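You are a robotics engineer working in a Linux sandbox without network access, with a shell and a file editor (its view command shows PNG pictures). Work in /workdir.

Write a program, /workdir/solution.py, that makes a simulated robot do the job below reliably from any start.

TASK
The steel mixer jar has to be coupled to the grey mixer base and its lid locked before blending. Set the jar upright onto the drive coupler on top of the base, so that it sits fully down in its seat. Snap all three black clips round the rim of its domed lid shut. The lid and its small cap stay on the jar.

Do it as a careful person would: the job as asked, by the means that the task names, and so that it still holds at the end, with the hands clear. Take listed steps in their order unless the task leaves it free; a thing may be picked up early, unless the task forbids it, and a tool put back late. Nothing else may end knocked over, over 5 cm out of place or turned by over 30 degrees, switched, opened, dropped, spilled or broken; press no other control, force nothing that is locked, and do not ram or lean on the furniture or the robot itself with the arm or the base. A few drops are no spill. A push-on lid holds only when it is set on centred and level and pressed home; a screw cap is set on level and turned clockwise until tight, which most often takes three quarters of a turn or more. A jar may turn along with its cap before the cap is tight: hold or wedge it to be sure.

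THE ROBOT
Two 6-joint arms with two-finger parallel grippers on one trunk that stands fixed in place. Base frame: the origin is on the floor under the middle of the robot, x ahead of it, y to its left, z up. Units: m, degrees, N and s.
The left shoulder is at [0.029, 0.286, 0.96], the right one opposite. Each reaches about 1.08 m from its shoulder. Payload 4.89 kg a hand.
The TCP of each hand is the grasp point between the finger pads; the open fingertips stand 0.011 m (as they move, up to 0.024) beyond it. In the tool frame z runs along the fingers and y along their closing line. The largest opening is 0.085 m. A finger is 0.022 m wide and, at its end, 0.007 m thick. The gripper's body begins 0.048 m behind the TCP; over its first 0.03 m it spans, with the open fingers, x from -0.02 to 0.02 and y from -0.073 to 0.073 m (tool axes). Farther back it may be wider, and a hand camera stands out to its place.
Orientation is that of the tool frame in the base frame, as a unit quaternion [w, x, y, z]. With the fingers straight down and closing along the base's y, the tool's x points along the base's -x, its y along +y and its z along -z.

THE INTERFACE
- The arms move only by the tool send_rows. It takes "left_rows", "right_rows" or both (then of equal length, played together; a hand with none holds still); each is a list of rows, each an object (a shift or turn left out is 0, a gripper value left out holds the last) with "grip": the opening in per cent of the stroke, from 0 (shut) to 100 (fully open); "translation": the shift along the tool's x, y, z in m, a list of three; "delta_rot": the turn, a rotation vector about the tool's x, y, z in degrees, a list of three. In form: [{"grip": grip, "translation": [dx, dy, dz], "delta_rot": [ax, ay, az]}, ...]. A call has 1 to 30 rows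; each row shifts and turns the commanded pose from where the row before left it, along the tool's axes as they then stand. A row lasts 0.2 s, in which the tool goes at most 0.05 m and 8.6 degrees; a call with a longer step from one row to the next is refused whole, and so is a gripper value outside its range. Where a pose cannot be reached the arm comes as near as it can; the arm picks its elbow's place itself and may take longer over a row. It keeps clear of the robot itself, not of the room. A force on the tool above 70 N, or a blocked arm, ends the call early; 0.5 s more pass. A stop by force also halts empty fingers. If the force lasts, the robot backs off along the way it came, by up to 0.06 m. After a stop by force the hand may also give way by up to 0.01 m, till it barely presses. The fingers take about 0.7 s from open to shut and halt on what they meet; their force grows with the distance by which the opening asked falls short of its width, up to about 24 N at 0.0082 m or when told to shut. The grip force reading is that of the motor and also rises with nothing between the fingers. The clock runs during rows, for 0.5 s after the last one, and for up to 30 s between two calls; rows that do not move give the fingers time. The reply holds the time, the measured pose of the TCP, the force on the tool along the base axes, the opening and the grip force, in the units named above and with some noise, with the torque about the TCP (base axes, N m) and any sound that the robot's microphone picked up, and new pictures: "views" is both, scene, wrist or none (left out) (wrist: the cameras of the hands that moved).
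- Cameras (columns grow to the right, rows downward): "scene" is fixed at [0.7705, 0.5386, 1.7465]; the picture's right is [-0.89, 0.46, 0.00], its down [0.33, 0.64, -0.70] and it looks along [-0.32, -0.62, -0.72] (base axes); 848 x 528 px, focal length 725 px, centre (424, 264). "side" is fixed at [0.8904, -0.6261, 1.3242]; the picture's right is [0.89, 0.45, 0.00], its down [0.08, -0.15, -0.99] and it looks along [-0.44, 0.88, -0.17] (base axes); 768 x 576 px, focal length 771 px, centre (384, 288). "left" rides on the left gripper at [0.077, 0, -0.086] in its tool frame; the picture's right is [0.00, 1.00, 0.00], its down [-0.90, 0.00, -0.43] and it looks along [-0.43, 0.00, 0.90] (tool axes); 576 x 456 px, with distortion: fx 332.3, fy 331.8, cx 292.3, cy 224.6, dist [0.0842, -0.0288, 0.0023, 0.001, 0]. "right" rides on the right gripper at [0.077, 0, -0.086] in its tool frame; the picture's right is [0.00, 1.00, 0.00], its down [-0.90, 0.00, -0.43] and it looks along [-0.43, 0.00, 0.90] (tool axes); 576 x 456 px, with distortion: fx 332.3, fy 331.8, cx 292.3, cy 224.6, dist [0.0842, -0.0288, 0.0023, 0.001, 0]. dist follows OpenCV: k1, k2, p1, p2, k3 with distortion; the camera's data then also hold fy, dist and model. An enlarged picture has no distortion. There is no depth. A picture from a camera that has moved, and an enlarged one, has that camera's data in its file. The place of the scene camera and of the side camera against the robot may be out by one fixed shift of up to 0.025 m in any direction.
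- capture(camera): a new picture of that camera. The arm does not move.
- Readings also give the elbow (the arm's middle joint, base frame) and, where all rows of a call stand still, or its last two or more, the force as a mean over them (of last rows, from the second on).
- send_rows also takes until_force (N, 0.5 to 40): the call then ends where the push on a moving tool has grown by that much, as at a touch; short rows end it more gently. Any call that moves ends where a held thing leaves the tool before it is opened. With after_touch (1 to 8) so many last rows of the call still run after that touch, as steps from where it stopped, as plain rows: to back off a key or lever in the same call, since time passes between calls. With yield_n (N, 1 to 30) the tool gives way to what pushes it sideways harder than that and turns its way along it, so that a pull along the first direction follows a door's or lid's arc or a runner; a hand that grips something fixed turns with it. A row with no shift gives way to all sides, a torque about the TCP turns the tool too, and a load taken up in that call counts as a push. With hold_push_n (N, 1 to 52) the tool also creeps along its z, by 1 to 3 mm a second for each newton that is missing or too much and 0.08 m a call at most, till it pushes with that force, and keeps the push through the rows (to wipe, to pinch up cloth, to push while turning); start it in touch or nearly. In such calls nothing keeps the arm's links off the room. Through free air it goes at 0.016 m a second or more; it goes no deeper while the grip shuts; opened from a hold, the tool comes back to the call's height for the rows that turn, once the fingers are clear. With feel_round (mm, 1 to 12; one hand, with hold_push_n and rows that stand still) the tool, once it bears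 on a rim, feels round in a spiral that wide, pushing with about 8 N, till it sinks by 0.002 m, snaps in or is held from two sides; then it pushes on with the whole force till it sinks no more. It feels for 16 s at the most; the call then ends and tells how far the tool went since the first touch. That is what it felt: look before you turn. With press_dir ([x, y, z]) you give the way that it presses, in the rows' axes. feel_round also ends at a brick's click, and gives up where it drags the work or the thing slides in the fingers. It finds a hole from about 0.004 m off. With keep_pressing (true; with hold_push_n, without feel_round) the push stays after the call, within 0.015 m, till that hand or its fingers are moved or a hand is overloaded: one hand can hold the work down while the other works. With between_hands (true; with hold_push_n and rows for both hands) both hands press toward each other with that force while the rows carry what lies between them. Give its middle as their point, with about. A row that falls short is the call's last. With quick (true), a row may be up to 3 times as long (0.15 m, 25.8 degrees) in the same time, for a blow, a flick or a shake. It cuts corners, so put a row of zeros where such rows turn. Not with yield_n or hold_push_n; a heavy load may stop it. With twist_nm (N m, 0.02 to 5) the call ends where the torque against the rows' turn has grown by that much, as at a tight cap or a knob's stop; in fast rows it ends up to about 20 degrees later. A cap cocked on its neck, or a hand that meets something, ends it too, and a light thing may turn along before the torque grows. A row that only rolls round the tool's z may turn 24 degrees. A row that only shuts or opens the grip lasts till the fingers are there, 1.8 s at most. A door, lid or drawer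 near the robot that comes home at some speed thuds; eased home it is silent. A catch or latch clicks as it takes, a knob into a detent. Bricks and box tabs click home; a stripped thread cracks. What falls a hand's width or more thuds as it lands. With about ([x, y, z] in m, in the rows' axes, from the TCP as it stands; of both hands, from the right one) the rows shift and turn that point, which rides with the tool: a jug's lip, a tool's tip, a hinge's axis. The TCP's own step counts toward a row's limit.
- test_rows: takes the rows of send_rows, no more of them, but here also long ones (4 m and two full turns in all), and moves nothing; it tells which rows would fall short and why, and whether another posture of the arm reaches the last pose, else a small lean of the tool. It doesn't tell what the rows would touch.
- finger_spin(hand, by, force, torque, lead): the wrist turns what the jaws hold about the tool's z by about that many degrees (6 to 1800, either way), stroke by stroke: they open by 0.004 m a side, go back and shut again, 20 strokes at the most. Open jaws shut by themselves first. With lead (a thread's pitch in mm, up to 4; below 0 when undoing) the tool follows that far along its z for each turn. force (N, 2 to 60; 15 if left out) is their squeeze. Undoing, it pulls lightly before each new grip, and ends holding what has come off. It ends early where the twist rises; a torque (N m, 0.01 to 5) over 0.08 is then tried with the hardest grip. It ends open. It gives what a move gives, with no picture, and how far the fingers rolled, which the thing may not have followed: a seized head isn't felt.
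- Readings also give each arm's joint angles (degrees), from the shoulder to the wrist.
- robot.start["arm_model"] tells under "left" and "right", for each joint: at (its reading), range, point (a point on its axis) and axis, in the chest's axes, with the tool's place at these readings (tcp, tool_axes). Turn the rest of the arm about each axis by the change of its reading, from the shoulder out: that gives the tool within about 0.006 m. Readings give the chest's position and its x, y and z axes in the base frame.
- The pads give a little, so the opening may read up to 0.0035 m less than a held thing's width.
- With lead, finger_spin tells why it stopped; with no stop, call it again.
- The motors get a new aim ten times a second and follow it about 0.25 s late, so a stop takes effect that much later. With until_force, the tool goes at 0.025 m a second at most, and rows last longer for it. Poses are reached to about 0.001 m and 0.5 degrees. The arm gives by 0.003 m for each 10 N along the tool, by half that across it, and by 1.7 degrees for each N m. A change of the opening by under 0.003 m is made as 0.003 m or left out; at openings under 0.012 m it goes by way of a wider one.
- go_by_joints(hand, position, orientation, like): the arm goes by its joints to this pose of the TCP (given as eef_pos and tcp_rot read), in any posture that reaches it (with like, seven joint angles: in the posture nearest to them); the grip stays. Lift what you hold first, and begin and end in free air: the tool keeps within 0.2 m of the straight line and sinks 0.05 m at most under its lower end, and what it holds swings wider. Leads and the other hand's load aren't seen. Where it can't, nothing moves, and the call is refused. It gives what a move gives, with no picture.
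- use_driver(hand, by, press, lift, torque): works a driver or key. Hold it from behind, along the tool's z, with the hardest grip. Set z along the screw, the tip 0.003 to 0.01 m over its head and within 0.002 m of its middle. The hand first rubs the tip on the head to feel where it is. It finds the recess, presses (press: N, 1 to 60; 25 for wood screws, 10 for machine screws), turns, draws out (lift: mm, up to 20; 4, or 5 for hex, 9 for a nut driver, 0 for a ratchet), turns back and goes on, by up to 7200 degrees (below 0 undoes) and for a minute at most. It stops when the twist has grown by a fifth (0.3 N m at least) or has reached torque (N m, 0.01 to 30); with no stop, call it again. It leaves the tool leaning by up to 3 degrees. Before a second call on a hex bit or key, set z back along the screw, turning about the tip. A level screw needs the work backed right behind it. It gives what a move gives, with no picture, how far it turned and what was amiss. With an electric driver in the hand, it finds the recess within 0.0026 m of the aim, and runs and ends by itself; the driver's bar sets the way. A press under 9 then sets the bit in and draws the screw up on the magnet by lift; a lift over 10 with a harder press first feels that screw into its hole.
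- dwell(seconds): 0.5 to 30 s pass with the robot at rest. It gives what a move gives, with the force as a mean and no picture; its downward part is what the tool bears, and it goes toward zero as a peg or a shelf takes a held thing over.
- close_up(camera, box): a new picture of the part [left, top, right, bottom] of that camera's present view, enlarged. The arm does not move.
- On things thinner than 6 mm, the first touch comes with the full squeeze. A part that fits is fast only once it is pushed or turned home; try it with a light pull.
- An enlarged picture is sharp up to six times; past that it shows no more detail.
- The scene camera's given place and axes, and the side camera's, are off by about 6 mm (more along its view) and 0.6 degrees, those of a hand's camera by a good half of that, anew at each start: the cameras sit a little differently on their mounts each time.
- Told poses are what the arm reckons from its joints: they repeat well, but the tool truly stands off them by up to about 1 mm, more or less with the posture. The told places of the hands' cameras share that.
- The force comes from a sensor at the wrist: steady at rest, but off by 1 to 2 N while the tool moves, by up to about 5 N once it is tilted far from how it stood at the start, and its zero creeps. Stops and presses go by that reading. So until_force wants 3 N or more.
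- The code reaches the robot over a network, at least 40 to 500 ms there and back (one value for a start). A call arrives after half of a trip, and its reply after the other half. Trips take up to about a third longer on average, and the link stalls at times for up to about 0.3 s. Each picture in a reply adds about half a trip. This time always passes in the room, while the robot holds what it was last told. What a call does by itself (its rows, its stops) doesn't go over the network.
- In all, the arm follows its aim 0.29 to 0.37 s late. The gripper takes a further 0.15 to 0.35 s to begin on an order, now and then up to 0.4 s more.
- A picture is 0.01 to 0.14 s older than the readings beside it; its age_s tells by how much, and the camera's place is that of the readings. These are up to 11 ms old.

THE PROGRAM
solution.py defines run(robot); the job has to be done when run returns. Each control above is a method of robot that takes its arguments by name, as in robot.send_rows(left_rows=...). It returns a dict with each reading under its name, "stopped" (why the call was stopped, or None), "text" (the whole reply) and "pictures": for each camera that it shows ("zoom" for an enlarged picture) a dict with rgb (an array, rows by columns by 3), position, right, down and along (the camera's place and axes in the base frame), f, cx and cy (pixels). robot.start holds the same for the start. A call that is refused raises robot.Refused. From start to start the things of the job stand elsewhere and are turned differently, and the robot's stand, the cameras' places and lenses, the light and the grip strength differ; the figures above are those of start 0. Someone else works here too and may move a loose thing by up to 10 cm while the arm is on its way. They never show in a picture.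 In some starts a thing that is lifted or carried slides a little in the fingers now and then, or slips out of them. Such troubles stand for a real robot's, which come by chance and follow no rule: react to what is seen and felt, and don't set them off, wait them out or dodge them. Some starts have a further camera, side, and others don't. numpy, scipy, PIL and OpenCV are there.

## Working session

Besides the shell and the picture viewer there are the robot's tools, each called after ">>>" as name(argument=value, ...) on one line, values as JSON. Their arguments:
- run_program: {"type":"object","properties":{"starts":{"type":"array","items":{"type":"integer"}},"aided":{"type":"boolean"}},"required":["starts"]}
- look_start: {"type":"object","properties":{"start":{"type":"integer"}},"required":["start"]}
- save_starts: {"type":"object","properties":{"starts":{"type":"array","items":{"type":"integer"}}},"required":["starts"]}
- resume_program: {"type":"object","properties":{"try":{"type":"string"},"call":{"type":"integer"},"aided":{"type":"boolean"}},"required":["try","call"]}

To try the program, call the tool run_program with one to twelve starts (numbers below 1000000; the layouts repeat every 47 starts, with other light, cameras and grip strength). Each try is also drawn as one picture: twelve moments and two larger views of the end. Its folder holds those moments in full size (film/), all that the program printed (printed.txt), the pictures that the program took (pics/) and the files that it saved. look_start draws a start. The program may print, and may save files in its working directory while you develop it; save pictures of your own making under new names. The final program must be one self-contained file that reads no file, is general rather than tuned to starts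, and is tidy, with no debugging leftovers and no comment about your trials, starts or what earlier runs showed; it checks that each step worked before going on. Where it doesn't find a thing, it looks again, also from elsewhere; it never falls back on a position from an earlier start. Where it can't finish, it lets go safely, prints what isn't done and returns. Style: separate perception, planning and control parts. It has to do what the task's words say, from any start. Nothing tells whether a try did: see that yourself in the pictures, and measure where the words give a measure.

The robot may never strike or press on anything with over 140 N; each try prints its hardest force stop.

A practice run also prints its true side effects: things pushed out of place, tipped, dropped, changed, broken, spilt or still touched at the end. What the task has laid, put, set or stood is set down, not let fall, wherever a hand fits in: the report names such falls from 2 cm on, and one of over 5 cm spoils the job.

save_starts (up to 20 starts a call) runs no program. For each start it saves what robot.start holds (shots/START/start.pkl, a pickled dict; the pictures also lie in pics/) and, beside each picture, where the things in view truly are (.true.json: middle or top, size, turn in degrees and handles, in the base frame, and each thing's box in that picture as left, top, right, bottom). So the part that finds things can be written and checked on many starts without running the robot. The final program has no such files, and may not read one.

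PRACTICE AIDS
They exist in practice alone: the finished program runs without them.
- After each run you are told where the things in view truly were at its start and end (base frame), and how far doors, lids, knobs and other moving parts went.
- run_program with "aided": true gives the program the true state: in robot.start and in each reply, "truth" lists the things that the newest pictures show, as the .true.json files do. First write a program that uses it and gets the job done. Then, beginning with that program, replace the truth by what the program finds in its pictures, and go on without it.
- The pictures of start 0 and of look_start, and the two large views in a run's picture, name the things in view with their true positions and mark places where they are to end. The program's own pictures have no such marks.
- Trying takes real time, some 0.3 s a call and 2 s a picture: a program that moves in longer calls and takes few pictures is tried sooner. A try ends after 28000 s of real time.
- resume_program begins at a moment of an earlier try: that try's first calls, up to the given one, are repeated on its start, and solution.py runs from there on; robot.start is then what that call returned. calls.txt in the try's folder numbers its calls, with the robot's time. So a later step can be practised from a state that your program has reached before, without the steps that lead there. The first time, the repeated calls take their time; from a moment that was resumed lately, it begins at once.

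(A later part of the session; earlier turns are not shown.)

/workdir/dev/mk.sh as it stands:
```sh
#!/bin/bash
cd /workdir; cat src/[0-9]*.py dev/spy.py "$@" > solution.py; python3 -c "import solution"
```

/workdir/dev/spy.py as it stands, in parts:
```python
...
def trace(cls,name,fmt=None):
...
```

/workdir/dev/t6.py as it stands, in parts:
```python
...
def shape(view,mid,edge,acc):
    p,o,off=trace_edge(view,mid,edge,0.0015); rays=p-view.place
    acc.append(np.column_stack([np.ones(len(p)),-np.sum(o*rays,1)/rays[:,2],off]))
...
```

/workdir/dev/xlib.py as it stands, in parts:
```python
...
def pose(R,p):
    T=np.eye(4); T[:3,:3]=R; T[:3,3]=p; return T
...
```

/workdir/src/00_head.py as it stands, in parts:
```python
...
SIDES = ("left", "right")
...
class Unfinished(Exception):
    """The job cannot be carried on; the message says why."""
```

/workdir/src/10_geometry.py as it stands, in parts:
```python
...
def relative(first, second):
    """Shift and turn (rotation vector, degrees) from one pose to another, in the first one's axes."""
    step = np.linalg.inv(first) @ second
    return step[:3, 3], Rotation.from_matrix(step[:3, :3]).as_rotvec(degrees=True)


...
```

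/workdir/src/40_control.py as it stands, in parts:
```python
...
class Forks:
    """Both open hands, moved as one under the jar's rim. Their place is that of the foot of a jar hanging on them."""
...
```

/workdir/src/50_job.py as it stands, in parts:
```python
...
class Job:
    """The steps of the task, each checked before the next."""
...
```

>>> run_program(starts=[22,24,25,29,23,28])

```text
start 22: the program ran to its end; ended at 225 s after 78 calls; force stops 0; side effects: none; picture: runs/019_start22/film.png
truly, at the start (base frame, m): steel mixer jar middle [0.508, 0.072, 0.986], turned 8.0 degrees; mixer jar seat top [0.75, 0.15, 1.08], turned -90.0 degrees; lid clip middle [0.416, 0.094, 1.094], turned to 95.0 degrees (shut 0.0, open 95.0); lid clip middle [0.513, -0.008, 1.094], turned to 95.0 degrees (shut 0.0, open 95.0); lid clip middle [0.551, 0.125, 1.094], turned to 95.0 degrees (shut 0.0, open 95.0); small feed cap middle [0.492, 0.07, 1.165], turned 8.0 degrees; domed lid middle [0.492, 0.07, 1.111], turned 8.0 degrees
truly, at the end (base frame, m): steel mixer jar middle [0.766, 0.153, 1.166], turned 11.0 degrees; mixer jar seat top [0.75, 0.15, 1.08], turned -90.0 degrees; lid clip middle [0.673, 0.171, 1.259], turned to -0.0 degrees (shut 0.0, open 95.0); lid clip middle [0.775, 0.074, 1.259], turned to -0.0 degrees (shut 0.0, open 95.0); lid clip middle [0.807, 0.208, 1.259], turned to -0.0 degrees (shut 0.0, open 95.0)
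truly, parts that move: lid clip turns from 0 (shut) to 95 (open) degrees: 95 at the start, 95 to 95 on the way, 95 at the end; lid clip turns from 0 (shut) to 95 (open) degrees: 95 at the start, 95 to 95 on the way, 95 at the end; lid clip turns from 0 (shut) to 95 (open) degrees: 95 at the start, 95 to 95 on the way, 95 at the end; drive coupler turns from 0 (shut) to 360 (open) degrees: -0 at the start, -10 to -0 on the way, -9.9 at the end; overload reset button slides from 0 (shut) to 3 (open) mm: -0 at the start, -0 to -0 on the way, -0 at the end; speed dial turns from 0 (shut) to 120 (open) degrees: 0 at the start, 0 to 0 on the way, -0 at the end; lid clip turns from 0 (shut) to 95 (open) degrees: 95 at the start, 95 to 95 on the way, 95 at the end; lid clip turns from 0 (shut) to 95 (open) degrees: 95 at the start, 95 to 95 on the way, 95 at the end
FAULT ('jar', 1, 0.05, -0.04); spot_seat 0.70; spot_jar [485.5  73.5 900. ] None; calibrate [ 749.8  149.6 1080.4]; measure_jar 0.73 [491.6  70.  900.2] 8.0; BIASED; jar_in_place NO 0.34 [-48.  42.   0.]; jar_in_place NO 0.43 [-50.  40.   0.]; measure_jar 0.65 [492.1  69.7 900. ] 8.0; measure_jar 0.73 [491.6  69.8 900. ] 8.0; take_up 92.5 True 10.3; let_in True [0. 0.]; measure_jar 0.69 [ 751.   149.7 1080.1] 9.5; measure_jar 0.67 [ 751.3  149.8 1080. ] 11.0; open_clips set();

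start 24: the program ran to its end; ended at 243 s after 90 calls; force stops 0; side effects: none; picture: runs/019_start24/film.png
truly, at the start (base frame, m): steel mixer jar middle [0.442, 0.039, 0.986], turned 27.0 degrees; mixer jar seat top [0.7, 0.1, 1.08], turned -90.0 degrees; lid clip middle [0.348, 0.031, 1.094], turned to 95.0 degrees (shut 0.0, open 95.0); lid clip middle [0.472, -0.035, 1.094], turned to 95.0 degrees (shut 0.0, open 95.0); lid clip middle [0.466, 0.102, 1.094], turned to 95.0 degrees (shut 0.0, open 95.0); small feed cap middle [0.428, 0.032, 1.165], turned 27.0 degrees; domed lid middle [0.428, 0.032, 1.111], turned 27.0 degrees; overload reset button middle [0.645, 0.039, 1.032], slid to -0.0 (shut 0.0, open 0.003)
truly, at the end (base frame, m): steel mixer jar middle [0.713, 0.107, 1.166], turned 26.0 degrees; mixer jar seat top [0.7, 0.1, 1.08], turned -90.0 degrees; lid clip middle [0.618, 0.099, 1.259], turned to -0.0 degrees (shut 0.0, open 95.0); lid clip middle [0.742, 0.032, 1.259], turned to -0.0 degrees (shut 0.0, open 95.0); lid clip middle [0.738, 0.17, 1.259], turned to -0.0 degrees (shut 0.0, open 95.0)
truly, parts that move: lid clip turns from 0 (shut) to 95 (open) degrees: 95 at the start, 95 to 95 on the way, 95 at the end; lid clip turns from 0 (shut) to 95 (open) degrees: 95 at the start, 95 to 95 on the way, 95 at the end; lid clip turns from 0 (shut) to 95 (open) degrees: 95 at the start, 95 to 95 on the way, 95 at the end; overload reset button slides from 0 (shut) to 3 (open) mm: -0 at the start, -0 to -0 on the way, -0 at the end; drive coupler turns from 0 (shut) to 360 (open) degrees: -0 at the start, -12.5 to -0 on the way, -11.3 at the end; speed dial turns from 0 (shut) to 120 (open) degrees: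 0 at the start, 0 to 0 on the way, -0 at the end; lid clip turns from 0 (shut) to 95 (open) degrees: 95 at the start, 95 to 95 on the way, 95 at the end; lid clip turns from 0 (shut) to 95 (open) degrees: 95 at the start, 95 to 95 on the way, 95 at the end
FAULT ('jar', 1, 0.0, 0.011); spot_seat 0.71; spot_jar [439.5  34.4 900. ] None; calibrate [ 700.2  100.2 1082.2]; measure_jar 0.65 [428.5  32.  901. ] 27.0; BIASED;    ! send_rows 64.8 stopped in row 1 (right hand): the force on the tool changed by as much as was asked; the commanded pose now lies on the row's line, as far along as the tool got None
take_up 95.0 False None; put_back ; measure_jar 0.67 [428.5  33.6 901. ] 26.5; take_up 95.0 True 10.3; missed -31; let_in True [-1.5  1. ]; measure_jar 0.68 [ 698.6   99.3 1081.3] 26.0; measure_jar 0.67 [ 698.8   99.5 1081.5] 26.0; open_clips set();

start 25: the program ran to its end; ended at 210 s after 93 calls; force stops 0; side effects: none; picture: runs/019_start25/film.png
truly, at the start (base frame, m): steel mixer jar middle [0.447, 0.003, 0.986], turned -173.0 degrees; mixer jar seat top [0.75, 0.2, 1.08], turned -90.0 degrees; lid clip middle [0.539, -0.021, 1.094], turned to 95.0 degrees (shut 0.0, open 95.0); lid clip middle [0.444, 0.083, 1.094], turned to 95.0 degrees (shut 0.0, open 95.0); lid clip middle [0.403, -0.048, 1.094], turned to 95.0 degrees (shut 0.0, open 95.0); small feed cap middle [0.463, 0.005, 1.165], turned -173.0 degrees; domed lid middle [0.463, 0.005, 1.111], turned -173.0 degrees; overload reset button middle [0.695, 0.139, 1.032], slid to -0.0 (shut 0.0, open 0.003); drive coupler middle [0.75, 0.2, 1.075], turned to -0.0 degrees (shut 0.0, open 360.0); speed dial middle [0.662, 0.153, 0.97], turned to 0.0 degrees (shut 0.0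, open 120.0); ramekin middle [0.655, -0.195, 0.923], turned -90.0 degrees; peeled garlic clove middle [0.653, -0.097, 0.912], turned -104.0 degrees; peeled garlic clove middle [0.647, -0.076, 0.912], turned -167.0 degrees; peeled garlic clove middle [0.668, -0.101, 0.913], turned -41.0 degrees; lemon juice jug middle [0.665, -0.355, 0.94], turned 110.0 degrees; mixer grinder middle [0.75, 0.2, 0.998], turned -90.0 degrees
truly, at the end (base frame, m): steel mixer jar middle [0.734, 0.203, 1.166], turned 162.0 degrees; mixer jar seat top [0.75, 0.2, 1.08], turned -90.0 degrees; lid clip middle [0.807, 0.143, 1.259], turned to -0.0 degrees (shut 0.0, open 95.0); lid clip middle [0.764, 0.277, 1.259], turned to -0.0 degrees (shut 0.0, open 95.0); lid clip middle [0.672, 0.175, 1.259], turned to -0.0 degrees (shut 0.0, open 95.0)
truly, parts that move: lid clip turns from 0 (shut) to 95 (open) degrees: 95 at the start, 95 to 95 on the way, 95 at the end; lid clip turns from 0 (shut) to 95 (open) degrees: 95 at the start, 95 to 95 on the way, 95 at the end; lid clip turns from 0 (shut) to 95 (open) degrees: 95 at the start, 95 to 95 on the way, 95 at the end; overload reset button slides from 0 (shut) to 3 (open) mm: -0 at the start, -0 to -0 on the way, -0 at the end; drive coupler turns from 0 (shut) to 360 (open) degrees: -0 at the start, -7.6 to 2.8 on the way, -7.6 at the end; speed dial turns from 0 (shut) to 120 (open) degrees: 0 at the start, 0 to 0 on the way, -0 at the end; lid clip turns from 0 (shut) to 95 (open) degrees: 95 at the start, 95 to 95 on the way, 95 at the end; lid clip turns from 0 (shut) to 95 (open) degrees: 95 at the start, 95 to 95 on the way, 95 at the end
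FAULT ('jar', 1, 0.011, 0.0); spot_seat 0.71; spot_jar [473.   11.5 900. ] None; calibrate [ 749.7  199.7 1081.2]; measure_jar 0.65 [462.5   4.2 900.6] -172.5; BIASED; take_up 110.0 True 9.1; missed -89; missed -177; missed 27; missed -167; let_in True [2.  1.5]; measure_jar 0.65 [ 751.8  199.3 1081.1] 166.5; measure_jar 0.61 [ 748.7  197.4 1080.7] 162.5; open_clips set();

start 29: the program ran to its end; ended at 200 s after 82 calls; force stops 0; side effects: none; picture: runs/019_start29/film.png
truly, at the start (base frame, m): steel mixer jar middle [0.453, -0.05, 0.986], turned 60.0 degrees; mixer jar seat top [0.75, 0.15, 1.08], turned -90.0 degrees; lid clip middle [0.378, -0.109, 1.094], turned to 95.0 degrees (shut 0.0, open 95.0); lid clip middle [0.518, -0.096, 1.094], turned to 95.0 degrees (shut 0.0, open 95.0); lid clip middle [0.439, 0.016, 1.094], turned to 95.0 degrees (shut 0.0, open 95.0); small feed cap middle [0.445, -0.064, 1.165], turned 60.0 degrees; domed lid middle [0.445, -0.064, 1.111], turned 60.0 degrees; overload reset button middle [0.696, 0.089, 1.032], slid to -0.0 (shut 0.0, open 0.003); speed dial middle [0.662, 0.103, 0.97], turned to 0.0 degrees (shut 0.0, open 120.0); drive coupler middle [0.75, 0.15, 1.075], turned to -0.0 degrees (shut 0.0, open 360.0)
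truly, at the end (base frame, m): steel mixer jar middle [0.762, 0.161, 1.166], turned 37.0 degrees; mixer jar seat top [0.75, 0.15, 1.08], turned -90.0 degrees; lid clip middle [0.671, 0.136, 1.259], turned to -0.0 degrees (shut 0.0, open 95.0); lid clip middle [0.805, 0.094, 1.259], turned to -0.0 degrees (shut 0.0, open 95.0); lid clip middle [0.775, 0.228, 1.259], turned to -0.0 degrees (shut 0.0, open 95.0)
truly, parts that move: lid clip turns from 0 (shut) to 95 (open) degrees: 95 at the start, 95 to 95 on the way, 95 at the end; lid clip turns from 0 (shut) to 95 (open) degrees: 95 at the start, 95 to 95 on the way, 95 at the end; lid clip turns from 0 (shut) to 95 (open) degrees: 95 at the start, 95 to 95 on the way, 95 at the end; overload reset button slides from 0 (shut) to 3 (open) mm: -0 at the start, -0 to -0 on the way, -0 at the end; speed dial turns from 0 (shut) to 120 (open) degrees: 0 at the start, 0 to 0 on the way, 0 at the end; drive coupler turns from 0 (shut) to 360 (open) degrees: -0 at the start, -0.7 to 5.3 on the way, -0.6 at the end; lid clip turns from 0 (shut) to 95 (open) degrees: 95 at the start, 95 to 95 on the way, 95 at the end; lid clip turns from 0 (shut) to 95 (open) degrees: 95 at the start, 95 to 95 on the way, 95 at the end
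FAULT ('jar', 1, -0.009, 0.006); spot_seat 0.65; spot_jar [439.6 -61.1 900. ] None; calibrate [ 750.4  150.9 1079.4]; measure_jar 0.67 [445.1 -62.8 899.6] 60.0; BIASED; turn_jar left -20; measure_jar 0.67 [437.6 -59.3 899.4] 42.0; take_up 102.5 True 10.1; let_in True [0. 0.]; measure_jar 0.70 [ 750.6  151.6 1079.3] 38.0; measure_jar 0.70 [ 750.5  152.7 1079.1] 37.5; open_clips set();

start 23: the program ran to its end; ended at 456 s after 253 calls; force stops 0; side effects: jar/cap was pushed out of place; clove was pushed out of place; jar/cap came off; picture: runs/019_start23/film.png
truly, at the start (base frame, m): steel mixer jar middle [0.493, -0.014, 0.986], turned 89.0 degrees; mixer jar seat top [0.75, 0.1, 1.08], turned -90.0 degrees; lid clip middle [0.457, -0.102, 1.094], turned to 95.0 degrees (shut 0.0, open 95.0); lid clip middle [0.573, -0.022, 1.094], turned to 95.0 degrees (shut 0.0, open 95.0); lid clip middle [0.448, 0.037, 1.094], turned to 95.0 degrees (shut 0.0, open 95.0); small feed cap middle [0.493, -0.03, 1.165], turned 89.0 degrees; domed lid middle [0.493, -0.03, 1.111], turned 89.0 degrees; overload reset button middle [0.695, 0.039, 1.032], slid to -0.0 (shut 0.0, open 0.003); peeled garlic clove middle [0.647, -0.176, 0.912], turned -167.0 degrees; peeled garlic clove middle [0.653, -0.198, 0.912], turned -104.0 degrees; ramekin middle [0.655, -0.295, 0.923], turned -90.0 degrees; peeled garlic clove middle [0.668, -0.201, 0.913], turned -41.0 degrees; speed dial middle [0.662, 0.053, 0.97], turned to 0.0 degrees (shut 0.0, open 120.0); peeled garlic clove middle [0.662, -0.163, 0.913], turned 144.0 degrees; drive coupler middle [0.75, 0.1, 1.075], turned to -0.0 degrees (shut 0.0, open 360.0); dip dish middle [0.665, -0.185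, 0.913], turned -90.0 degrees
truly, at the end (base frame, m): steel mixer jar middle [0.487, 0.101, 0.986], turned 31.0 degrees; mixer jar seat top [0.75, 0.1, 1.08], turned -90.0 degrees; lid clip middle [0.497, -0.14, 0.931], turned to 95.0 degrees (shut 0.0, open 95.0); lid clip middle [0.621, -0.204, 0.948], turned to 94.9 degrees (shut 0.0, open 95.0); lid clip middle [0.614, -0.067, 0.941], turned to 95.0 degrees (shut 0.0, open 95.0)
truly, parts that move: lid clip turns from 0 (shut) to 95 (open) degrees: 95 at the start, 95 to 95 on the way, 95 at the end; lid clip turns from 0 (shut) to 95 (open) degrees: 95 at the start, 95 to 95 on the way, 95 at the end; lid clip turns from 0 (shut) to 95 (open) degrees: 95 at the start, 95 to 95 on the way, 95 at the end; overload reset button slides from 0 (shut) to 3 (open) mm: -0 at the start, -0 to -0 on the way, -0 at the end; speed dial turns from 0 (shut) to 120 (open) degrees: 0 at the start, 0 to 0 on the way, 0 at the end; drive coupler turns from 0 (shut) to 360 (open) degrees: -0 at the start, -0 to -0 on the way, 0 at the end; top drawer slides from 0 (shut) to 475 (open) mm: 0 at the start, 0 to 0 on the way, 0 at the end; lid clip turns from 0 (shut) to 95 (open) degrees: 95 at the start, 95 to 95 on the way, 95 at the end
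FAULT ('seat', 0.02, 0.015); spot_seat 0.65; spot_jar [501.3 -37.2 900. ] None; calibrate [ 749.6  100.4 1080.6]; measure_jar 0.71 [492.5 -29.3 900.4] 89.0; turn_jar left -45; measure_jar 0.71 [492.8 -29.7 900.5] 44.5; take_up 105.0 True 10.2; missed 37; missed -62; missed -62; missed -58; missed -62; missed -50; missed -53; missed -84; missed -75; missed -47; missed -90; ratchet ; ratchet ; ratchet ; ratchet ; ratchet ; ratchet ; ratchet ; ratchet ; let_in False [-8. 12.];    ! send_rows 260.4 None pop
put_back ;    ! send_rows 273.2 None thud
spot_seat 0.66; calibrate [ 749.7  100.3 1080.3]; measure_jar 0.23 None; measure_jar 0.21 None; measure_jar 0.16 None; spot_jar [428.6  80.8 900.3] None; measure_jar 0.33 None; measure_jar 0.33 None; measure_jar 0.34 None; spot_jar [428.6  80.8 900.3] None; measure_jar 0.33 None; measure_jar 0.32 None; measure_jar 0.33 None; spot_jar [471.8  88.2 900.3] None; measure_jar 0.35 [472.6  90.8 887.8] None; measure_jar 0.37 [473.4  95.1 903.9] None; measure_jar 0.29 None; measure_jar 0.34 [472.5  89.5 890.1] None; measure_jar 0.27 None; spot_jar [470.   72.  900.3] None; measure_jar 0.31 None; measure_jar 0.31 None; measure_jar 0.39 [474.6  89.6 889.3] None; measure_jar 0.49 [472.1  89.4 890.5] None; measure_jar 0.28 None; spot_jar [471.8  90.  900.3] None; measure_jar 0.35 [472.2  90.9 887.9] None; measure_jar 0.37 None; measure_jar 0.36 [473.7  89.6 887.5] None; measure_jar 0.44 [472.1  89.4 890.6] None; measure_jar 0.28 None; spot_jar [491.6 102.6 900.3] None; measure_jar 0.38 [472.3  90.7 888.2] None; measure_jar 0.38 [472.7  90.4 888.1] None; measure_jar 0.38 [474.6  89.5 890.4] None; measure_jar 0.49 [472.1  89.6 890.1] None; measure_jar 0.29 None; spot_jar NONE; Not done: the jar is not in its seat, and the clips are not all shut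 (the jar was not found standing upright).

start 28: the program ran to its end; ended at 234 s after 85 calls; force stops 0; side effects: none; picture: runs/019_start28/film.png
truly, at the start (base frame, m): steel mixer jar middle [0.517, -0.103, 0.986], turned 73.0 degrees; mixer jar seat top [0.8, 0.1, 1.08], turned -90.0 degrees; lid clip middle [0.457, -0.177, 1.094], turned to 95.0 degrees (shut 0.0, open 95.0); lid clip middle [0.591, -0.132, 1.094], turned to 95.0 degrees (shut 0.0, open 95.0); lid clip middle [0.488, -0.042, 1.094], turned to 95.0 degrees (shut 0.0, open 95.0); small feed cap middle [0.512, -0.118, 1.165], turned 73.0 degrees; domed lid middle [0.512, -0.118, 1.111], turned 73.0 degrees
truly, at the end (base frame, m): steel mixer jar middle [0.813, 0.11, 1.166], turned 37.0 degrees; lid clip middle [0.722, 0.086, 1.259], turned to -0.0 degrees (shut 0.0, open 95.0); lid clip middle [0.856, 0.042, 1.259], turned to 0.1 degrees (shut 0.0, open 95.0); lid clip middle [0.826, 0.177, 1.259], turned to 0.0 degrees (shut 0.0, open 95.0)
truly, parts that move: lid clip turns from 0 (shut) to 95 (open) degrees: 95 at the start, 95 to 95 on the way, 95 at the end; lid clip turns from 0 (shut) to 95 (open) degrees: 95 at the start, 95 to 95 on the way, 95 at the end; lid clip turns from 0 (shut) to 95 (open) degrees: 95 at the start, 95 to 95 on the way, 95 at the end; drive coupler turns from 0 (shut) to 360 (open) degrees: -0 at the start, -0 to 3.3 on the way, 3 at the end; overload reset button slides from 0 (shut) to 3 (open) mm: -0 at the start, -0 to -0 on the way, -0 at the end; speed dial turns from 0 (shut) to 120 (open) degrees: 0 at the start, 0 to 0 on the way, -0 at the end; lid clip turns from 0 (shut) to 95 (open) degrees: 95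 at the start, 95 to 95 on the way, 95 at the end; lid clip turns from 0 (shut) to 95 (open) degrees: 95 at the start, 95 to 95 on the way, 95 at the end
FAULT ('click', -0.008); spot_seat 0.69; spot_jar [ 509.6 -112.3  900. ] None; calibrate [ 800.1  100.  1079.7]; measure_jar 0.68 [ 511.7 -117.7  899.4] 73.5; turn_jar left -30; measure_jar 0.66 [ 513.  -118.3  899.5] 44.5; take_up 105.0 True 9.9; let_in True [0. 0.]; measure_jar 0.67 [ 800.9  100.7 1079.3] 37.0; measure_jar 0.70 [ 801.   101.  1079.7] 37.5; open_clips set();
```

View /workdir/runs/019_start23/film.png

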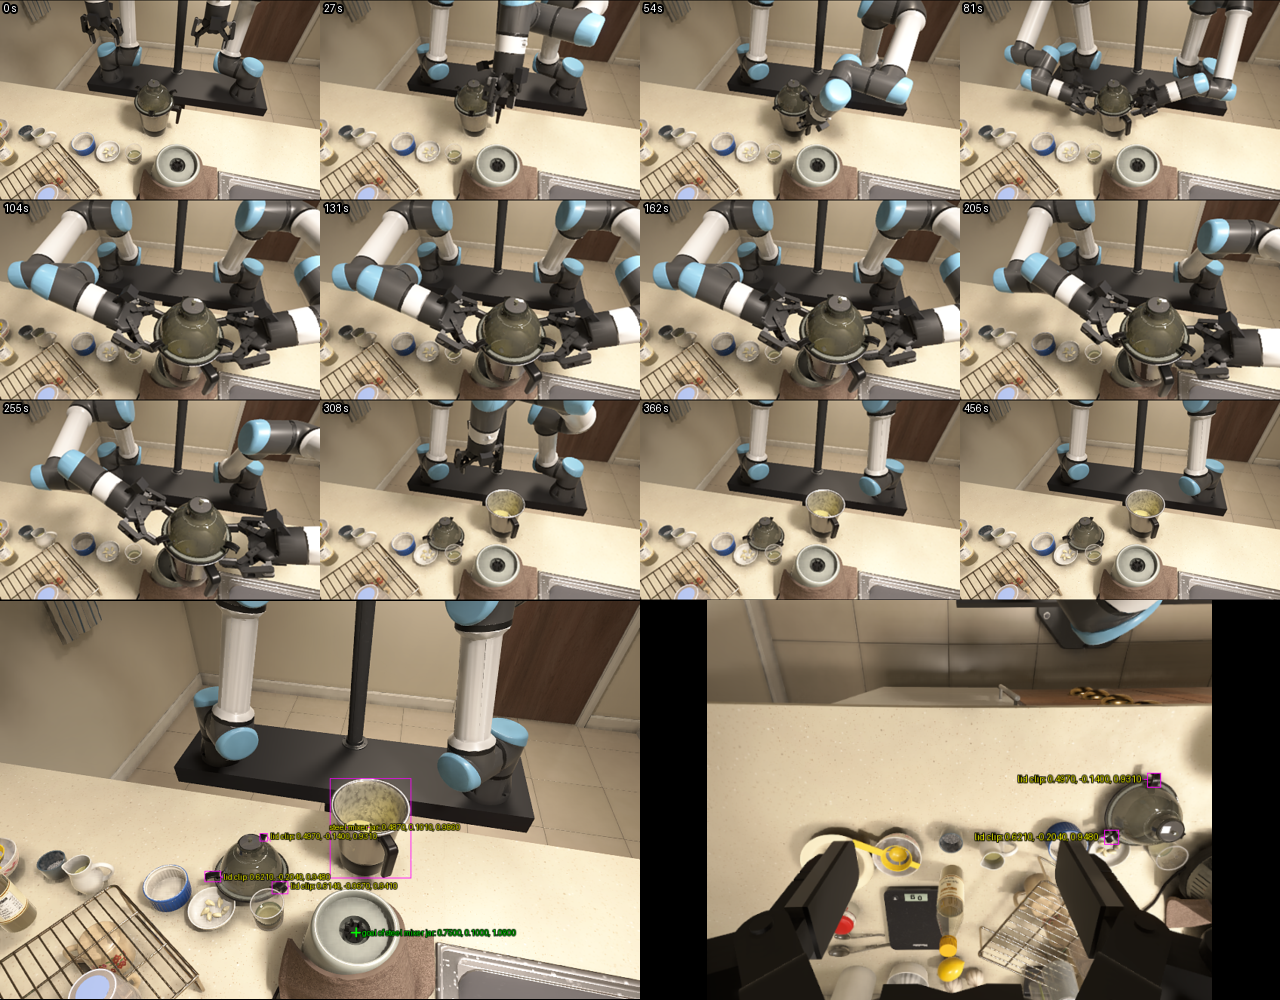

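```bash
cd /workdir/runs/019_start23; ls . film; sed -n 45,185p calls.txt | cut -c1-150 | awk 'NR%1==0' | tail -95
```

```text
.:
calls.txt
film
film.png
pics
printed.txt
rec.pkl
solution.py

film:
00_0s.png
01_27s.png
02_54s.png
03_81s.png
04_104s.png
05_131s.png
06_162s.png
07_205s.png
08_255s.png
09_308s.png
10_366s.png
11_456s.png
91 149.1 s send_rows
92 149.9 s send_rows
93 151.0 s dwell
94 152.4 s send_rows
95 153.5 s dwell
96 154.8 s send_rows
97 155.6 s send_rows
98 156.7 s dwell
99 158.2 s send_rows
100 159.2 s dwell
101 160.5 s send_rows
102 161.3 s send_rows
103 162.4 s dwell
104 163.9 s send_rows
105 164.9 s dwell
106 166.6 s send_rows
107 167.7 s dwell
108 169.9 s send_rows
109 170.8 s send_rows
110 172.2 s send_rows
111 175.5 s send_rows
112 177.1 s send_rows
113 178.2 s dwell
114 181.7 s send_rows
115 182.7 s send_rows
116 184.1 s send_rows
117 187.4 s send_rows
118 189.0 s send_rows
119 190.1 s dwell
120 193.7 s send_rows
121 194.6 s send_rows
122 196.0 s send_rows
123 199.3 s send_rows
124 200.9 s send_rows
125 202.0 s dwell
126 205.5 s send_rows
127 206.3 s send_rows
128 207.8 s send_rows
129 211.0 s send_rows
130 212.7 s send_rows
131 213.8 s dwell
132 217.4 s send_rows
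133 218.2 s send_rows
134 219.7 s send_rows
135 222.9 s send_rows
136 224.6 s send_rows
137 225.7 s dwell
138 229.1 s send_rows
139 230.0 s send_rows
140 231.4 s send_rows
141 234.7 s send_rows
142 236.4 s send_rows
143 237.4 s dwell
144 241.1 s send_rows
145 241.9 s send_rows
146 243.4 s send_rows
147 246.6 s send_rows
148 248.3 s send_rows
149 249.4 s dwell
150 252.8 s send_rows
151 253.7 s send_rows
152 255.1 s send_rows
153 258.5 s send_rows
154 260.4 s send_rows
155 264.2 s send_rows
156 267.1 s send_rows
157 269.8 s send_rows
158 271.2 s send_rows
159 273.2 s send_rows
160 273.3 s capture
161 279.1 s send_rows
162 280.0 s send_rows
163 283.9 s send_rows
164 284.8 s send_rows
165 284.8 s close_up
166 289.0 s send_rows
167 289.1 s close_up
168 293.2 s send_rows
169 293.3 s close_up
170 300.7 s send_rows
171 301.9 s send_rows
172 302.0 s close_up
173 308.1 s send_rows
174 308.2 s close_up
175 309.6 s send_rows
176 309.7 s close_up
177 312.7 s send_rows
178 312.8 s close_up
179 313.5 s capture
180 317.3 s send_rows
181 317.4 s close_up
182 318.8 s send_rows
183 318.9 s close_up
184 320.9 s send_rows
185 321.0 s close_up
```

```bash
cd /workdir/runs/019_start23/film; python3 - <<'E'
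import cv2,numpy as np
ims=[cv2.imread(f) for f in ('04_104s.png','06_162s.png','07_205s.png','08_255s.png')]
print(ims[0].shape)
h,w=ims[0].shape[:2]
ims=[cv2.resize(i[int(h*.3):,int(w*.3):int(w*.95)],None,fx=850/(w*.65),fy=850/(w*.65),interpolation=cv2.INTER_CUBIC) for i in ims]
cv2.imwrite('/workdir/dev/a.png',np.vstack([np.hstack(ims[:2]),np.hstack(ims[2:])]))
E
```

```text
(400, 640, 3)
```

View /workdir/dev/a.png

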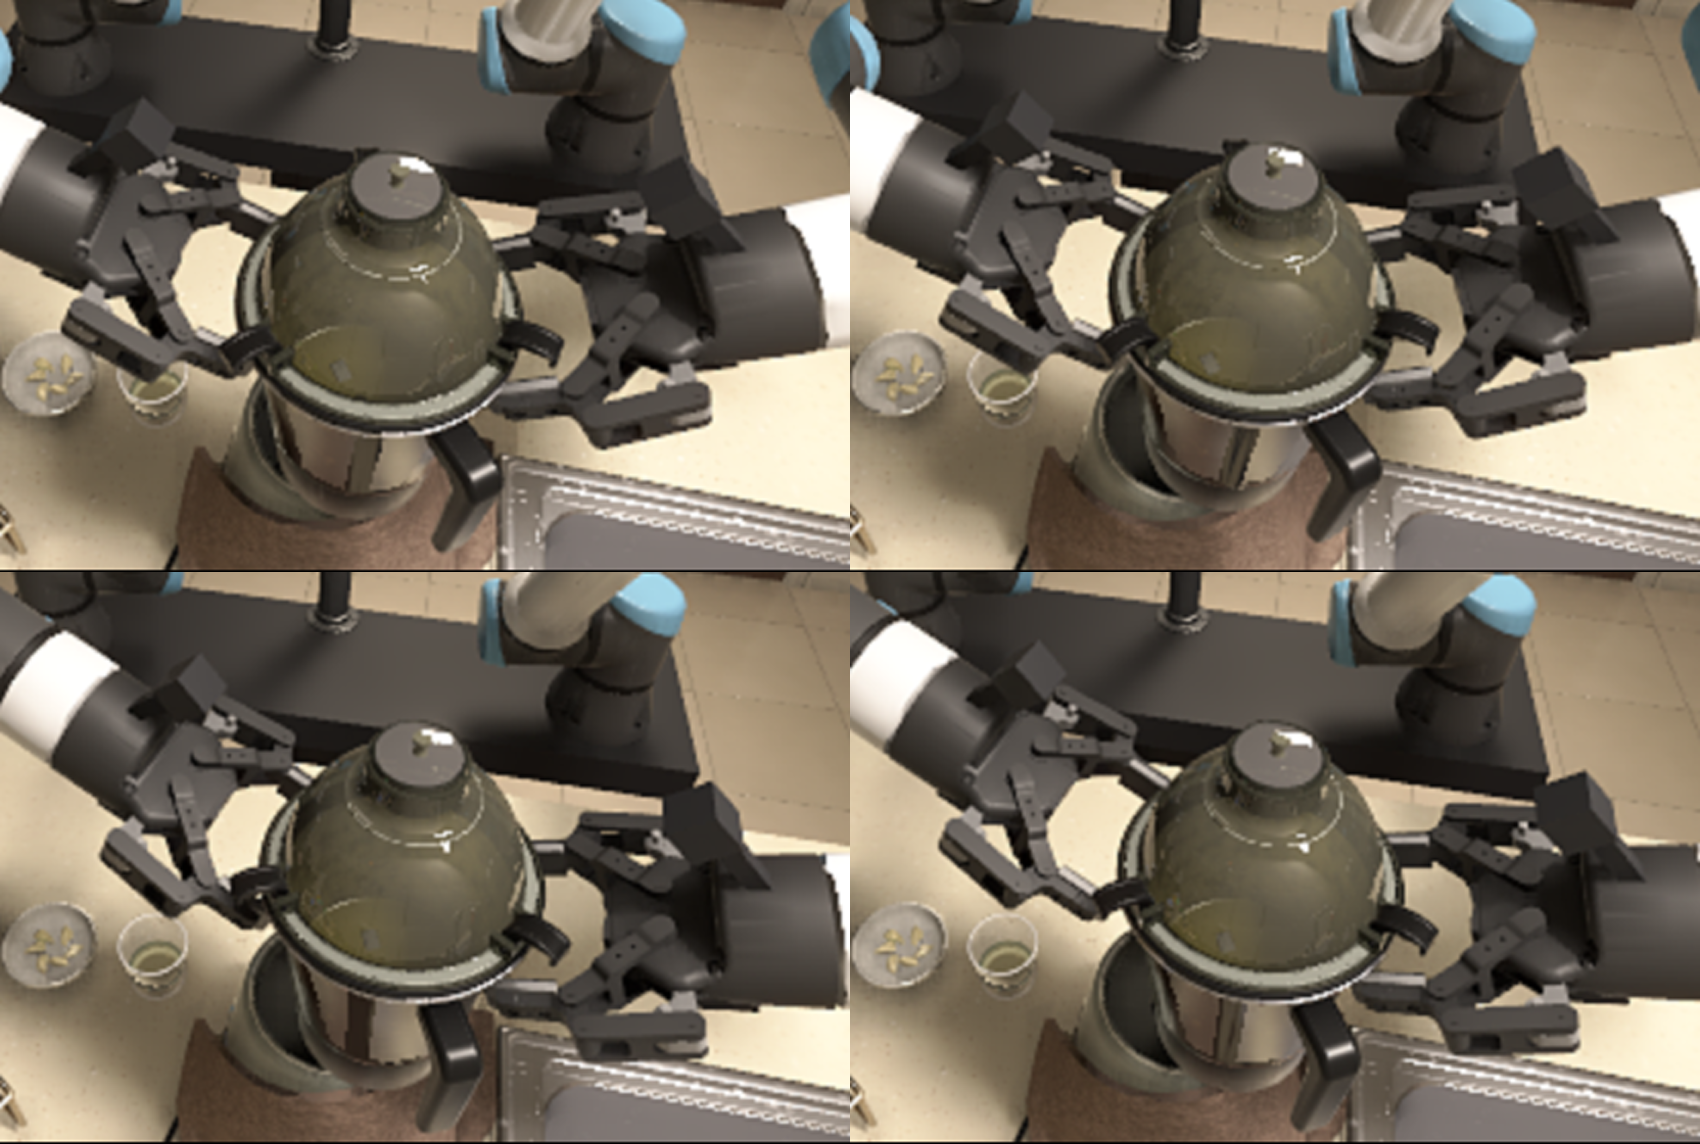

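```bash
cd /workdir; cat > dev/f1.py <<'E'

FAULTS={23:('seat',0.02,0.015)}
_fm=Forks.move
def _move(s,*a,**k):
    r=_fm(s,*a,**k); h=s.hands
    e=[relative(h.aim[x],h.pose[x]) for x in SIDES]
    if max(np.linalg.norm(x[0]) for x in e)>0.0017 or 'short' in G['spy'].last['text']:
        print('mv',G['spy'].last['time_s'],s.azimuth,[(x[0]*1000).round(1) for x in e],[round(float(np.linalg.norm(x[1])),1) for x in e],[l for l in G['spy'].last['text'].split('\n') if 'short' in l or 'reach' in l][:2] if G.setdefault('n',0)<3 else '')
        G['n']=G.get('n',0)+1
        if G['n']>14: raise SystemExit
    return r
Forks.move=_move
trace(Forks,'lower',lambda a,r:'%.2f'%r[0])
E
bash dev/mk.sh dev/table.py dev/f1.py dev/faults.py
```

```text
(no output)
```

>>> run_program(starts=[23])

```text
start 23: the program ran to its end; ended at 152 s after 91 calls; force stops 0; side effects: jar is still touched; picture: runs/020_start23/film.png
truly, at the start (base frame, m): steel mixer jar middle [0.493, -0.014, 0.986], turned 89.0 degrees; mixer jar seat top [0.75, 0.1, 1.08], turned -90.0 degrees; lid clip middle [0.457, -0.102, 1.094], turned to 95.0 degrees (shut 0.0, open 95.0); lid clip middle [0.573, -0.022, 1.094], turned to 95.0 degrees (shut 0.0, open 95.0); lid clip middle [0.448, 0.037, 1.094], turned to 95.0 degrees (shut 0.0, open 95.0); small feed cap middle [0.493, -0.03, 1.165], turned 89.0 degrees; domed lid middle [0.493, -0.03, 1.111], turned 89.0 degrees; overload reset button middle [0.695, 0.039, 1.032], slid to -0.0 (shut 0.0, open 0.003); peeled garlic clove middle [0.647, -0.176, 0.912], turned -167.0 degrees; peeled garlic clove middle [0.653, -0.198, 0.912], turned -104.0 degrees; ramekin middle [0.655, -0.295, 0.923], turned -90.0 degrees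; peeled garlic clove middle [0.668, -0.201, 0.913], turned -41.0 degrees; speed dial middle [0.662, 0.053, 0.97], turned to 0.0 degrees (shut 0.0, open 120.0); peeled garlic clove middle [0.662, -0.163, 0.913], turned 144.0 degrees; drive coupler middle [0.75, 0.1, 1.075], turned to -0.0 degrees (shut 0.0, open 360.0); dip dish middle [0.665, -0.185, 0.913], turned -90.0 degrees
truly, at the end (base frame, m): steel mixer jar middle [0.505, -0.02, 1.202], turned 44.0 degrees; mixer jar seat top [0.75, 0.1, 1.08], turned -90.0 degrees; lid clip middle [0.417, -0.055, 1.31], turned to 95.0 degrees (shut 0.0, open 95.0); lid clip middle [0.556, -0.081, 1.31], turned to 95.0 degrees (shut 0.0, open 95.0); lid clip middle [0.509, 0.049, 1.309], turned to 95.0 degrees (shut 0.0, open 95.0); domed lid middle [0.494, -0.03, 1.327], turned 44.0 degrees; small feed cap middle [0.494, -0.029, 1.381], turned 44.0 degrees; overload reset button middle [0.695, 0.039, 1.032], slid to -0.0 (shut 0.0, open 0.003); drive coupler middle [0.75, 0.1, 1.075], turned to 0.0 degrees (shut 0.0, open 360.0); speed dial middle [0.662, 0.053, 0.97], turned to -0.0 degrees (shut 0.0, open 120.0); small glass middle [0.665, -0.075, 0.931], turned -90.0 degrees; peeled garlic clove middle [0.647, -0.176, 0.912], turned -167.0 degrees; peeled garlic clove middle [0.662, -0.163, 0.913], turned 144.0 degrees; mixer grinder middle [0.75, 0.1, 0.998], turned -90.0 degrees; peeled garlic clove middle [0.653, -0.198, 0.912], turned -104.0 degrees; peeled garlic clove middle [0.676, -0.173, 0.913], turned 80.0 degrees
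truly, parts that move: lid clip turns from 0 (shut) to 95 (open) degrees: 95 at the start, 95 to 95 on the way, 95 at the end; lid clip turns from 0 (shut) to 95 (open) degrees: 95 at the start, 95 to 95 on the way, 95 at the end; lid clip turns from 0 (shut) to 95 (open) degrees: 95 at the start, 95 to 95 on the way, 95 at the end; overload reset button slides from 0 (shut) to 3 (open) mm: -0 at the start, -0 to -0 on the way, -0 at the end; speed dial turns from 0 (shut) to 120 (open) degrees: 0 at the start, 0 to 0 on the way, -0 at the end; drive coupler turns from 0 (shut) to 360 (open) degrees: -0 at the start, -0 to -0 on the way, 0 at the end; top drawer slides from 0 (shut) to 475 (open) mm: 0 at the start, 0 to 0 on the way, 0 at the end; lid clip turns from 0 (shut) to 95 (open) degrees: 95 at the start, 95 to 95 on the way, 95 at the end
FAULT ('seat', 0.02, 0.015); spot_seat 0.65; spot_jar [501.3 -37.2 900. ] None; calibrate [ 749.6  100.3 1080.4]; measure_jar 0.72 [492.4 -29.5 900.3] 89.0; turn_jar left -45; measure_jar 0.70 [492.7 -30.1 900.3] 44.5; mv 84.4 105.0 [array([-1.5, -0.7,  1.3]), array([-1.3, -0.4,  0.7])] [0.2, 0.2] []
take_up 105.0 True 10.6; mv 89.4 105.0 [array([-1.5, -0.6,  0.7]), array([-1.1, -0.5,  0.6])] [0.2, 0.2] []
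mv 95.3 97.5 [array([-1.3, -1.3,  1.4]), array([-1.2, -0. ,  1.4])] [0.2, 0.1] []
mv 98.3 97.5 [array([-1.2, -0.1,  1.2]), array([-0.9, -0.6,  1. ])] [0.2, 0.2] 
lower 0.97; missed 122; mv 103.1 97.5 [array([-1.5, -0.3,  1.2]), array([-0.6, -0.1,  1.2])] [0.2, 0.1] 
lower 1.01; missed 96; mv 109.7 97.5 [array([-0.9, -1. ,  1.3]), array([-0.6,  0.2,  1.4])] [0.1, 0.1] 
lower 1.02; missed 138; mv 117.9 97.5 [array([ 0.9, -0.2,  1.1]), array([ 1.8, -0.1, -0.5])] [0.2, 0.2] 
lower 0.96; missed 143; mv 123.6 97.5 [array([ 0.7, -0.6,  1.4]), array([ 2.2, -0.7, -0.3])] [0.2, 0.3] 
lower 0.94; missed 113; mv 129.3 97.5 [array([ 1. , -0.3,  1.5]), array([ 2.5, -0.1, -0.3])] [0.2, 0.1] 
lower 0.90; missed 103; mv 135.2 97.5 [array([ 1.4, -0.3,  1.4]), array([2.3, 0.3, 0.2])] [0.3, 0.3] 
lower 0.92; missed 99; mv 137.5 97.5 [array([-1.3, -0.8,  0.9]), array([0.2, 0.1, 1.8])] [0.2, 0.1] 
mv 138.3 97.5 [array([-0.6, -1. ,  0.9]), array([0.4, 0.4, 1.8])] [0.2, 0.1] 
mv 140.9 97.5 [array([ 2.1, -0.3,  1. ]), array([ 2.4, -0. , -0.1])] [0.2, 0.2] 
lower 0.90; missed 108; mv 143.2 97.5 [array([-1. , -0.4,  1.4]), array([-0.1, -0.1,  1.6])] [0.2, 0.1] 
mv 146.5 97.5 [array([ 2.3, -0.4,  0.7]), array([2.4, 0.2, 0. ])] [0.1, 0.2] 
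mv 152.3 105.0 [array([-0.2, -0.9,  0.9]), array([1. , 0.8, 1.6])] [0.4, 0.2]
```

```bash
cd /workdir; cat > dev/f1.py <<'E'

FAULTS={}
_fm=Forks.move
def _move(s,*a,**k):
    r=_fm(s,*a,**k); h=s.hands
    e=[relative(h.aim[x],h.pose[x]) for x in SIDES]
    G.setdefault('log',open('log.txt','w')); print('mv',G['spy'].last['time_s'],s.azimuth,(s.foot*1000).round(1),[(x[0]*1000).round(1) for x in e],[x[1].round(1) for x in e],file=G['log']); print(G['spy'].last['text'],file=open('texts.txt','a')); G['log'].flush()
    return r
Forks.move=_move
_lo=Forks.lower
def _lower(s,foot,hanging):
    r=_lo(s,foot,hanging); print('%.2f'%r[0],end=' ')
    if 1.083<foot[2]<1.088: return 1.0,r[1]
    return r
Forks.lower=_lower
def _fs(s,f=Job.find_seat):
    if G.get('once'): raise Unfinished('test over')
    G['once']=1; f(s)
Job.find_seat=_fs
E
bash dev/mk.sh dev/table.py dev/f1.py dev/faults.py
```

```text
(no output)
```

>>> run_program(starts=[23])

```text
start 23: the program ran to its end; ended at 222 s after 110 calls; force stops 0; side effects: none; picture: runs/021_start23/film.png
truly, at the start (base frame, m): steel mixer jar middle [0.493, -0.014, 0.986], turned 89.0 degrees; mixer jar seat top [0.75, 0.1, 1.08], turned -90.0 degrees; lid clip middle [0.457, -0.102, 1.094], turned to 95.0 degrees (shut 0.0, open 95.0); lid clip middle [0.573, -0.022, 1.094], turned to 95.0 degrees (shut 0.0, open 95.0); lid clip middle [0.448, 0.037, 1.094], turned to 95.0 degrees (shut 0.0, open 95.0); small feed cap middle [0.493, -0.03, 1.165], turned 89.0 degrees; domed lid middle [0.493, -0.03, 1.111], turned 89.0 degrees; overload reset button middle [0.695, 0.039, 1.032], slid to -0.0 (shut 0.0, open 0.003); peeled garlic clove middle [0.647, -0.176, 0.912], turned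 -167.0 degrees; peeled garlic clove middle [0.653, -0.198, 0.912], turned -104.0 degrees; ramekin middle [0.655, -0.295, 0.923], turned -90.0 degrees; peeled garlic clove middle [0.668, -0.201, 0.913], turned -41.0 degrees; speed dial middle [0.662, 0.053, 0.97], turned to 0.0 degrees (shut 0.0, open 120.0); peeled garlic clove middle [0.662, -0.163, 0.913], turned 144.0 degrees; drive coupler middle [0.75, 0.1, 1.075], turned to -0.0 degrees (shut 0.0, open 360.0); dip dish middle [0.665, -0.185, 0.913], turned -90.0 degrees
truly, at the end (base frame, m): steel mixer jar middle [0.496, -0.011, 0.986], turned 55.0 degrees; mixer jar seat top [0.75, 0.1, 1.08], turned -90.0 degrees; lid clip middle [0.416, -0.062, 1.094], turned to 95.0 degrees (shut 0.0, open 95.0); lid clip middle [0.557, -0.063, 1.094], turned to 95.0 degrees (shut 0.0, open 95.0); lid clip middle [0.488, 0.056, 1.094], turned to 95.0 degrees (shut 0.0, open 95.0)
truly, parts that move: lid clip turns from 0 (shut) to 95 (open) degrees: 95 at the start, 95 to 95 on the way, 95 at the end; lid clip turns from 0 (shut) to 95 (open) degrees: 95 at the start, 95 to 95 on the way, 95 at the end; lid clip turns from 0 (shut) to 95 (open) degrees: 95 at the start, 95 to 95 on the way, 95 at the end; overload reset button slides from 0 (shut) to 3 (open) mm: -0 at the start, -0 to -0 on the way, -0 at the end; speed dial turns from 0 (shut) to 120 (open) degrees: 0 at the start, 0 to 0 on the way, 0 at the end; drive coupler turns from 0 (shut) to 360 (open) degrees: -0 at the start, -3.4 to 461.9 on the way, 440.6 at the end; top drawer slides from 0 (shut) to 475 (open) mm: 0 at the start, 0 to 0 on the way, 0 at the end; lid clip turns from 0 (shut) to 95 (open) degrees: 95 at the start, 95 to 95 on the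 way, 95 at the end
spot_seat 0.65; spot_jar [501.3 -37.2 900. ] None; calibrate [ 749.6  100.3 1080.4]; measure_jar 0.71 [492.5 -29.5 900. ] 89.0; turn_jar left -45; measure_jar 0.69 [493.3 -30.2 900. ] 44.5; take_up 105.0 True 9.9; -0.11 -0.10 ratchet ; 0.91 ratchet ; -0.02 ratchet ; 0.95 ratchet ; 0.92 ratchet ; 0.03 ratchet ; 0.94 ratchet ; 0.56 ratchet ; let_in False [0. 0.]; put_back ; Not done: the jar is not in its seat, and the clips are not all shut (test over).
```

```bash
cd /workdir/runs/021_start23; sed 's/array//g' log.txt | cut -c1-170; grep -iE "short|reach|stop" texts.txt | sort | uniq -c | cut -c1-300
```

```text

```

```bash
cd /workdir/runs/021_start23; ls; wc log.txt texts.txt; sed 's/array//g' log.txt | cut -c1-170; tail -30 texts.txt
```

```text
calls.txt
film
film.png
log.txt
pics
printed.txt
rec.pkl
solution.py
texts.txt
    1    22  7196 log.txt
 1029  5390 42099 texts.txt
 1030  5412 49295 total

right_wrist_torque: [0.56, -0.08, -0.22]
right_opening: 0.0851
right_grip_force: 0.6
right_joint angles: [-6.0, 1.7, 0.0, 116.7, 93.6, 24.5, 62.8]
right_elbow: [0.074, -0.414, 1.3849]
left joints allow a turn about the tool's z of: [300.0, -40.0]
right joints allow a turn about the tool's z of: [110.0, -240.0]
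chest position: [0.0001, 0.0001, 0.9602]
chest axes: [[1.0, 0.0, 0.0], [0.0, 1.0, 0.0], [0.0, 0.0, 1.0]]
time_s: 207.8
left_eef_pos: [0.4713, 0.0455, 1.0468]
left_tcp_rot: [0.341, 0.659, -0.503, 0.443]
left_wrist_force: [1.8, -0.2, 1.5]
left_wrist_torque: [0.22, 0.2, -0.25]
left_opening: 0.0851
left_grip_force: 0.1
left_joint angles: [3.9, 5.7, 0.0, 136.1, 180.6, 28.8, 132.7]
left_elbow: [0.1021, 0.4101, 1.383]
right_eef_pos: [0.5017, -0.1088, 1.0466]
right_tcp_rot: [-0.412, 0.561, 0.612, 0.376]
right_wrist_force: [-0.9, -2.5, -1.8]
right_wrist_torque: [0.48, -0.01, -0.19]
right_opening: 0.0851
right_grip_force: 0.1
right_joint angles: [-5.8, 3.4, 0.0, 118.0, 96.6, 24.6, 63.2]
right_elbow: [0.0862, -0.4161, 1.3841]
left joints allow a turn about the tool's z of: [300.0, -40.0]
right joints allow a turn about the tool's z of: [110.0, -240.0]
chest position: [-0.0, 0.0001, 0.9602]
chest axes: [[1.0, 0.0, 0.0001], [0.0, 1.0, 0.0], [-0.0001, 0.0, 1.0]]
```

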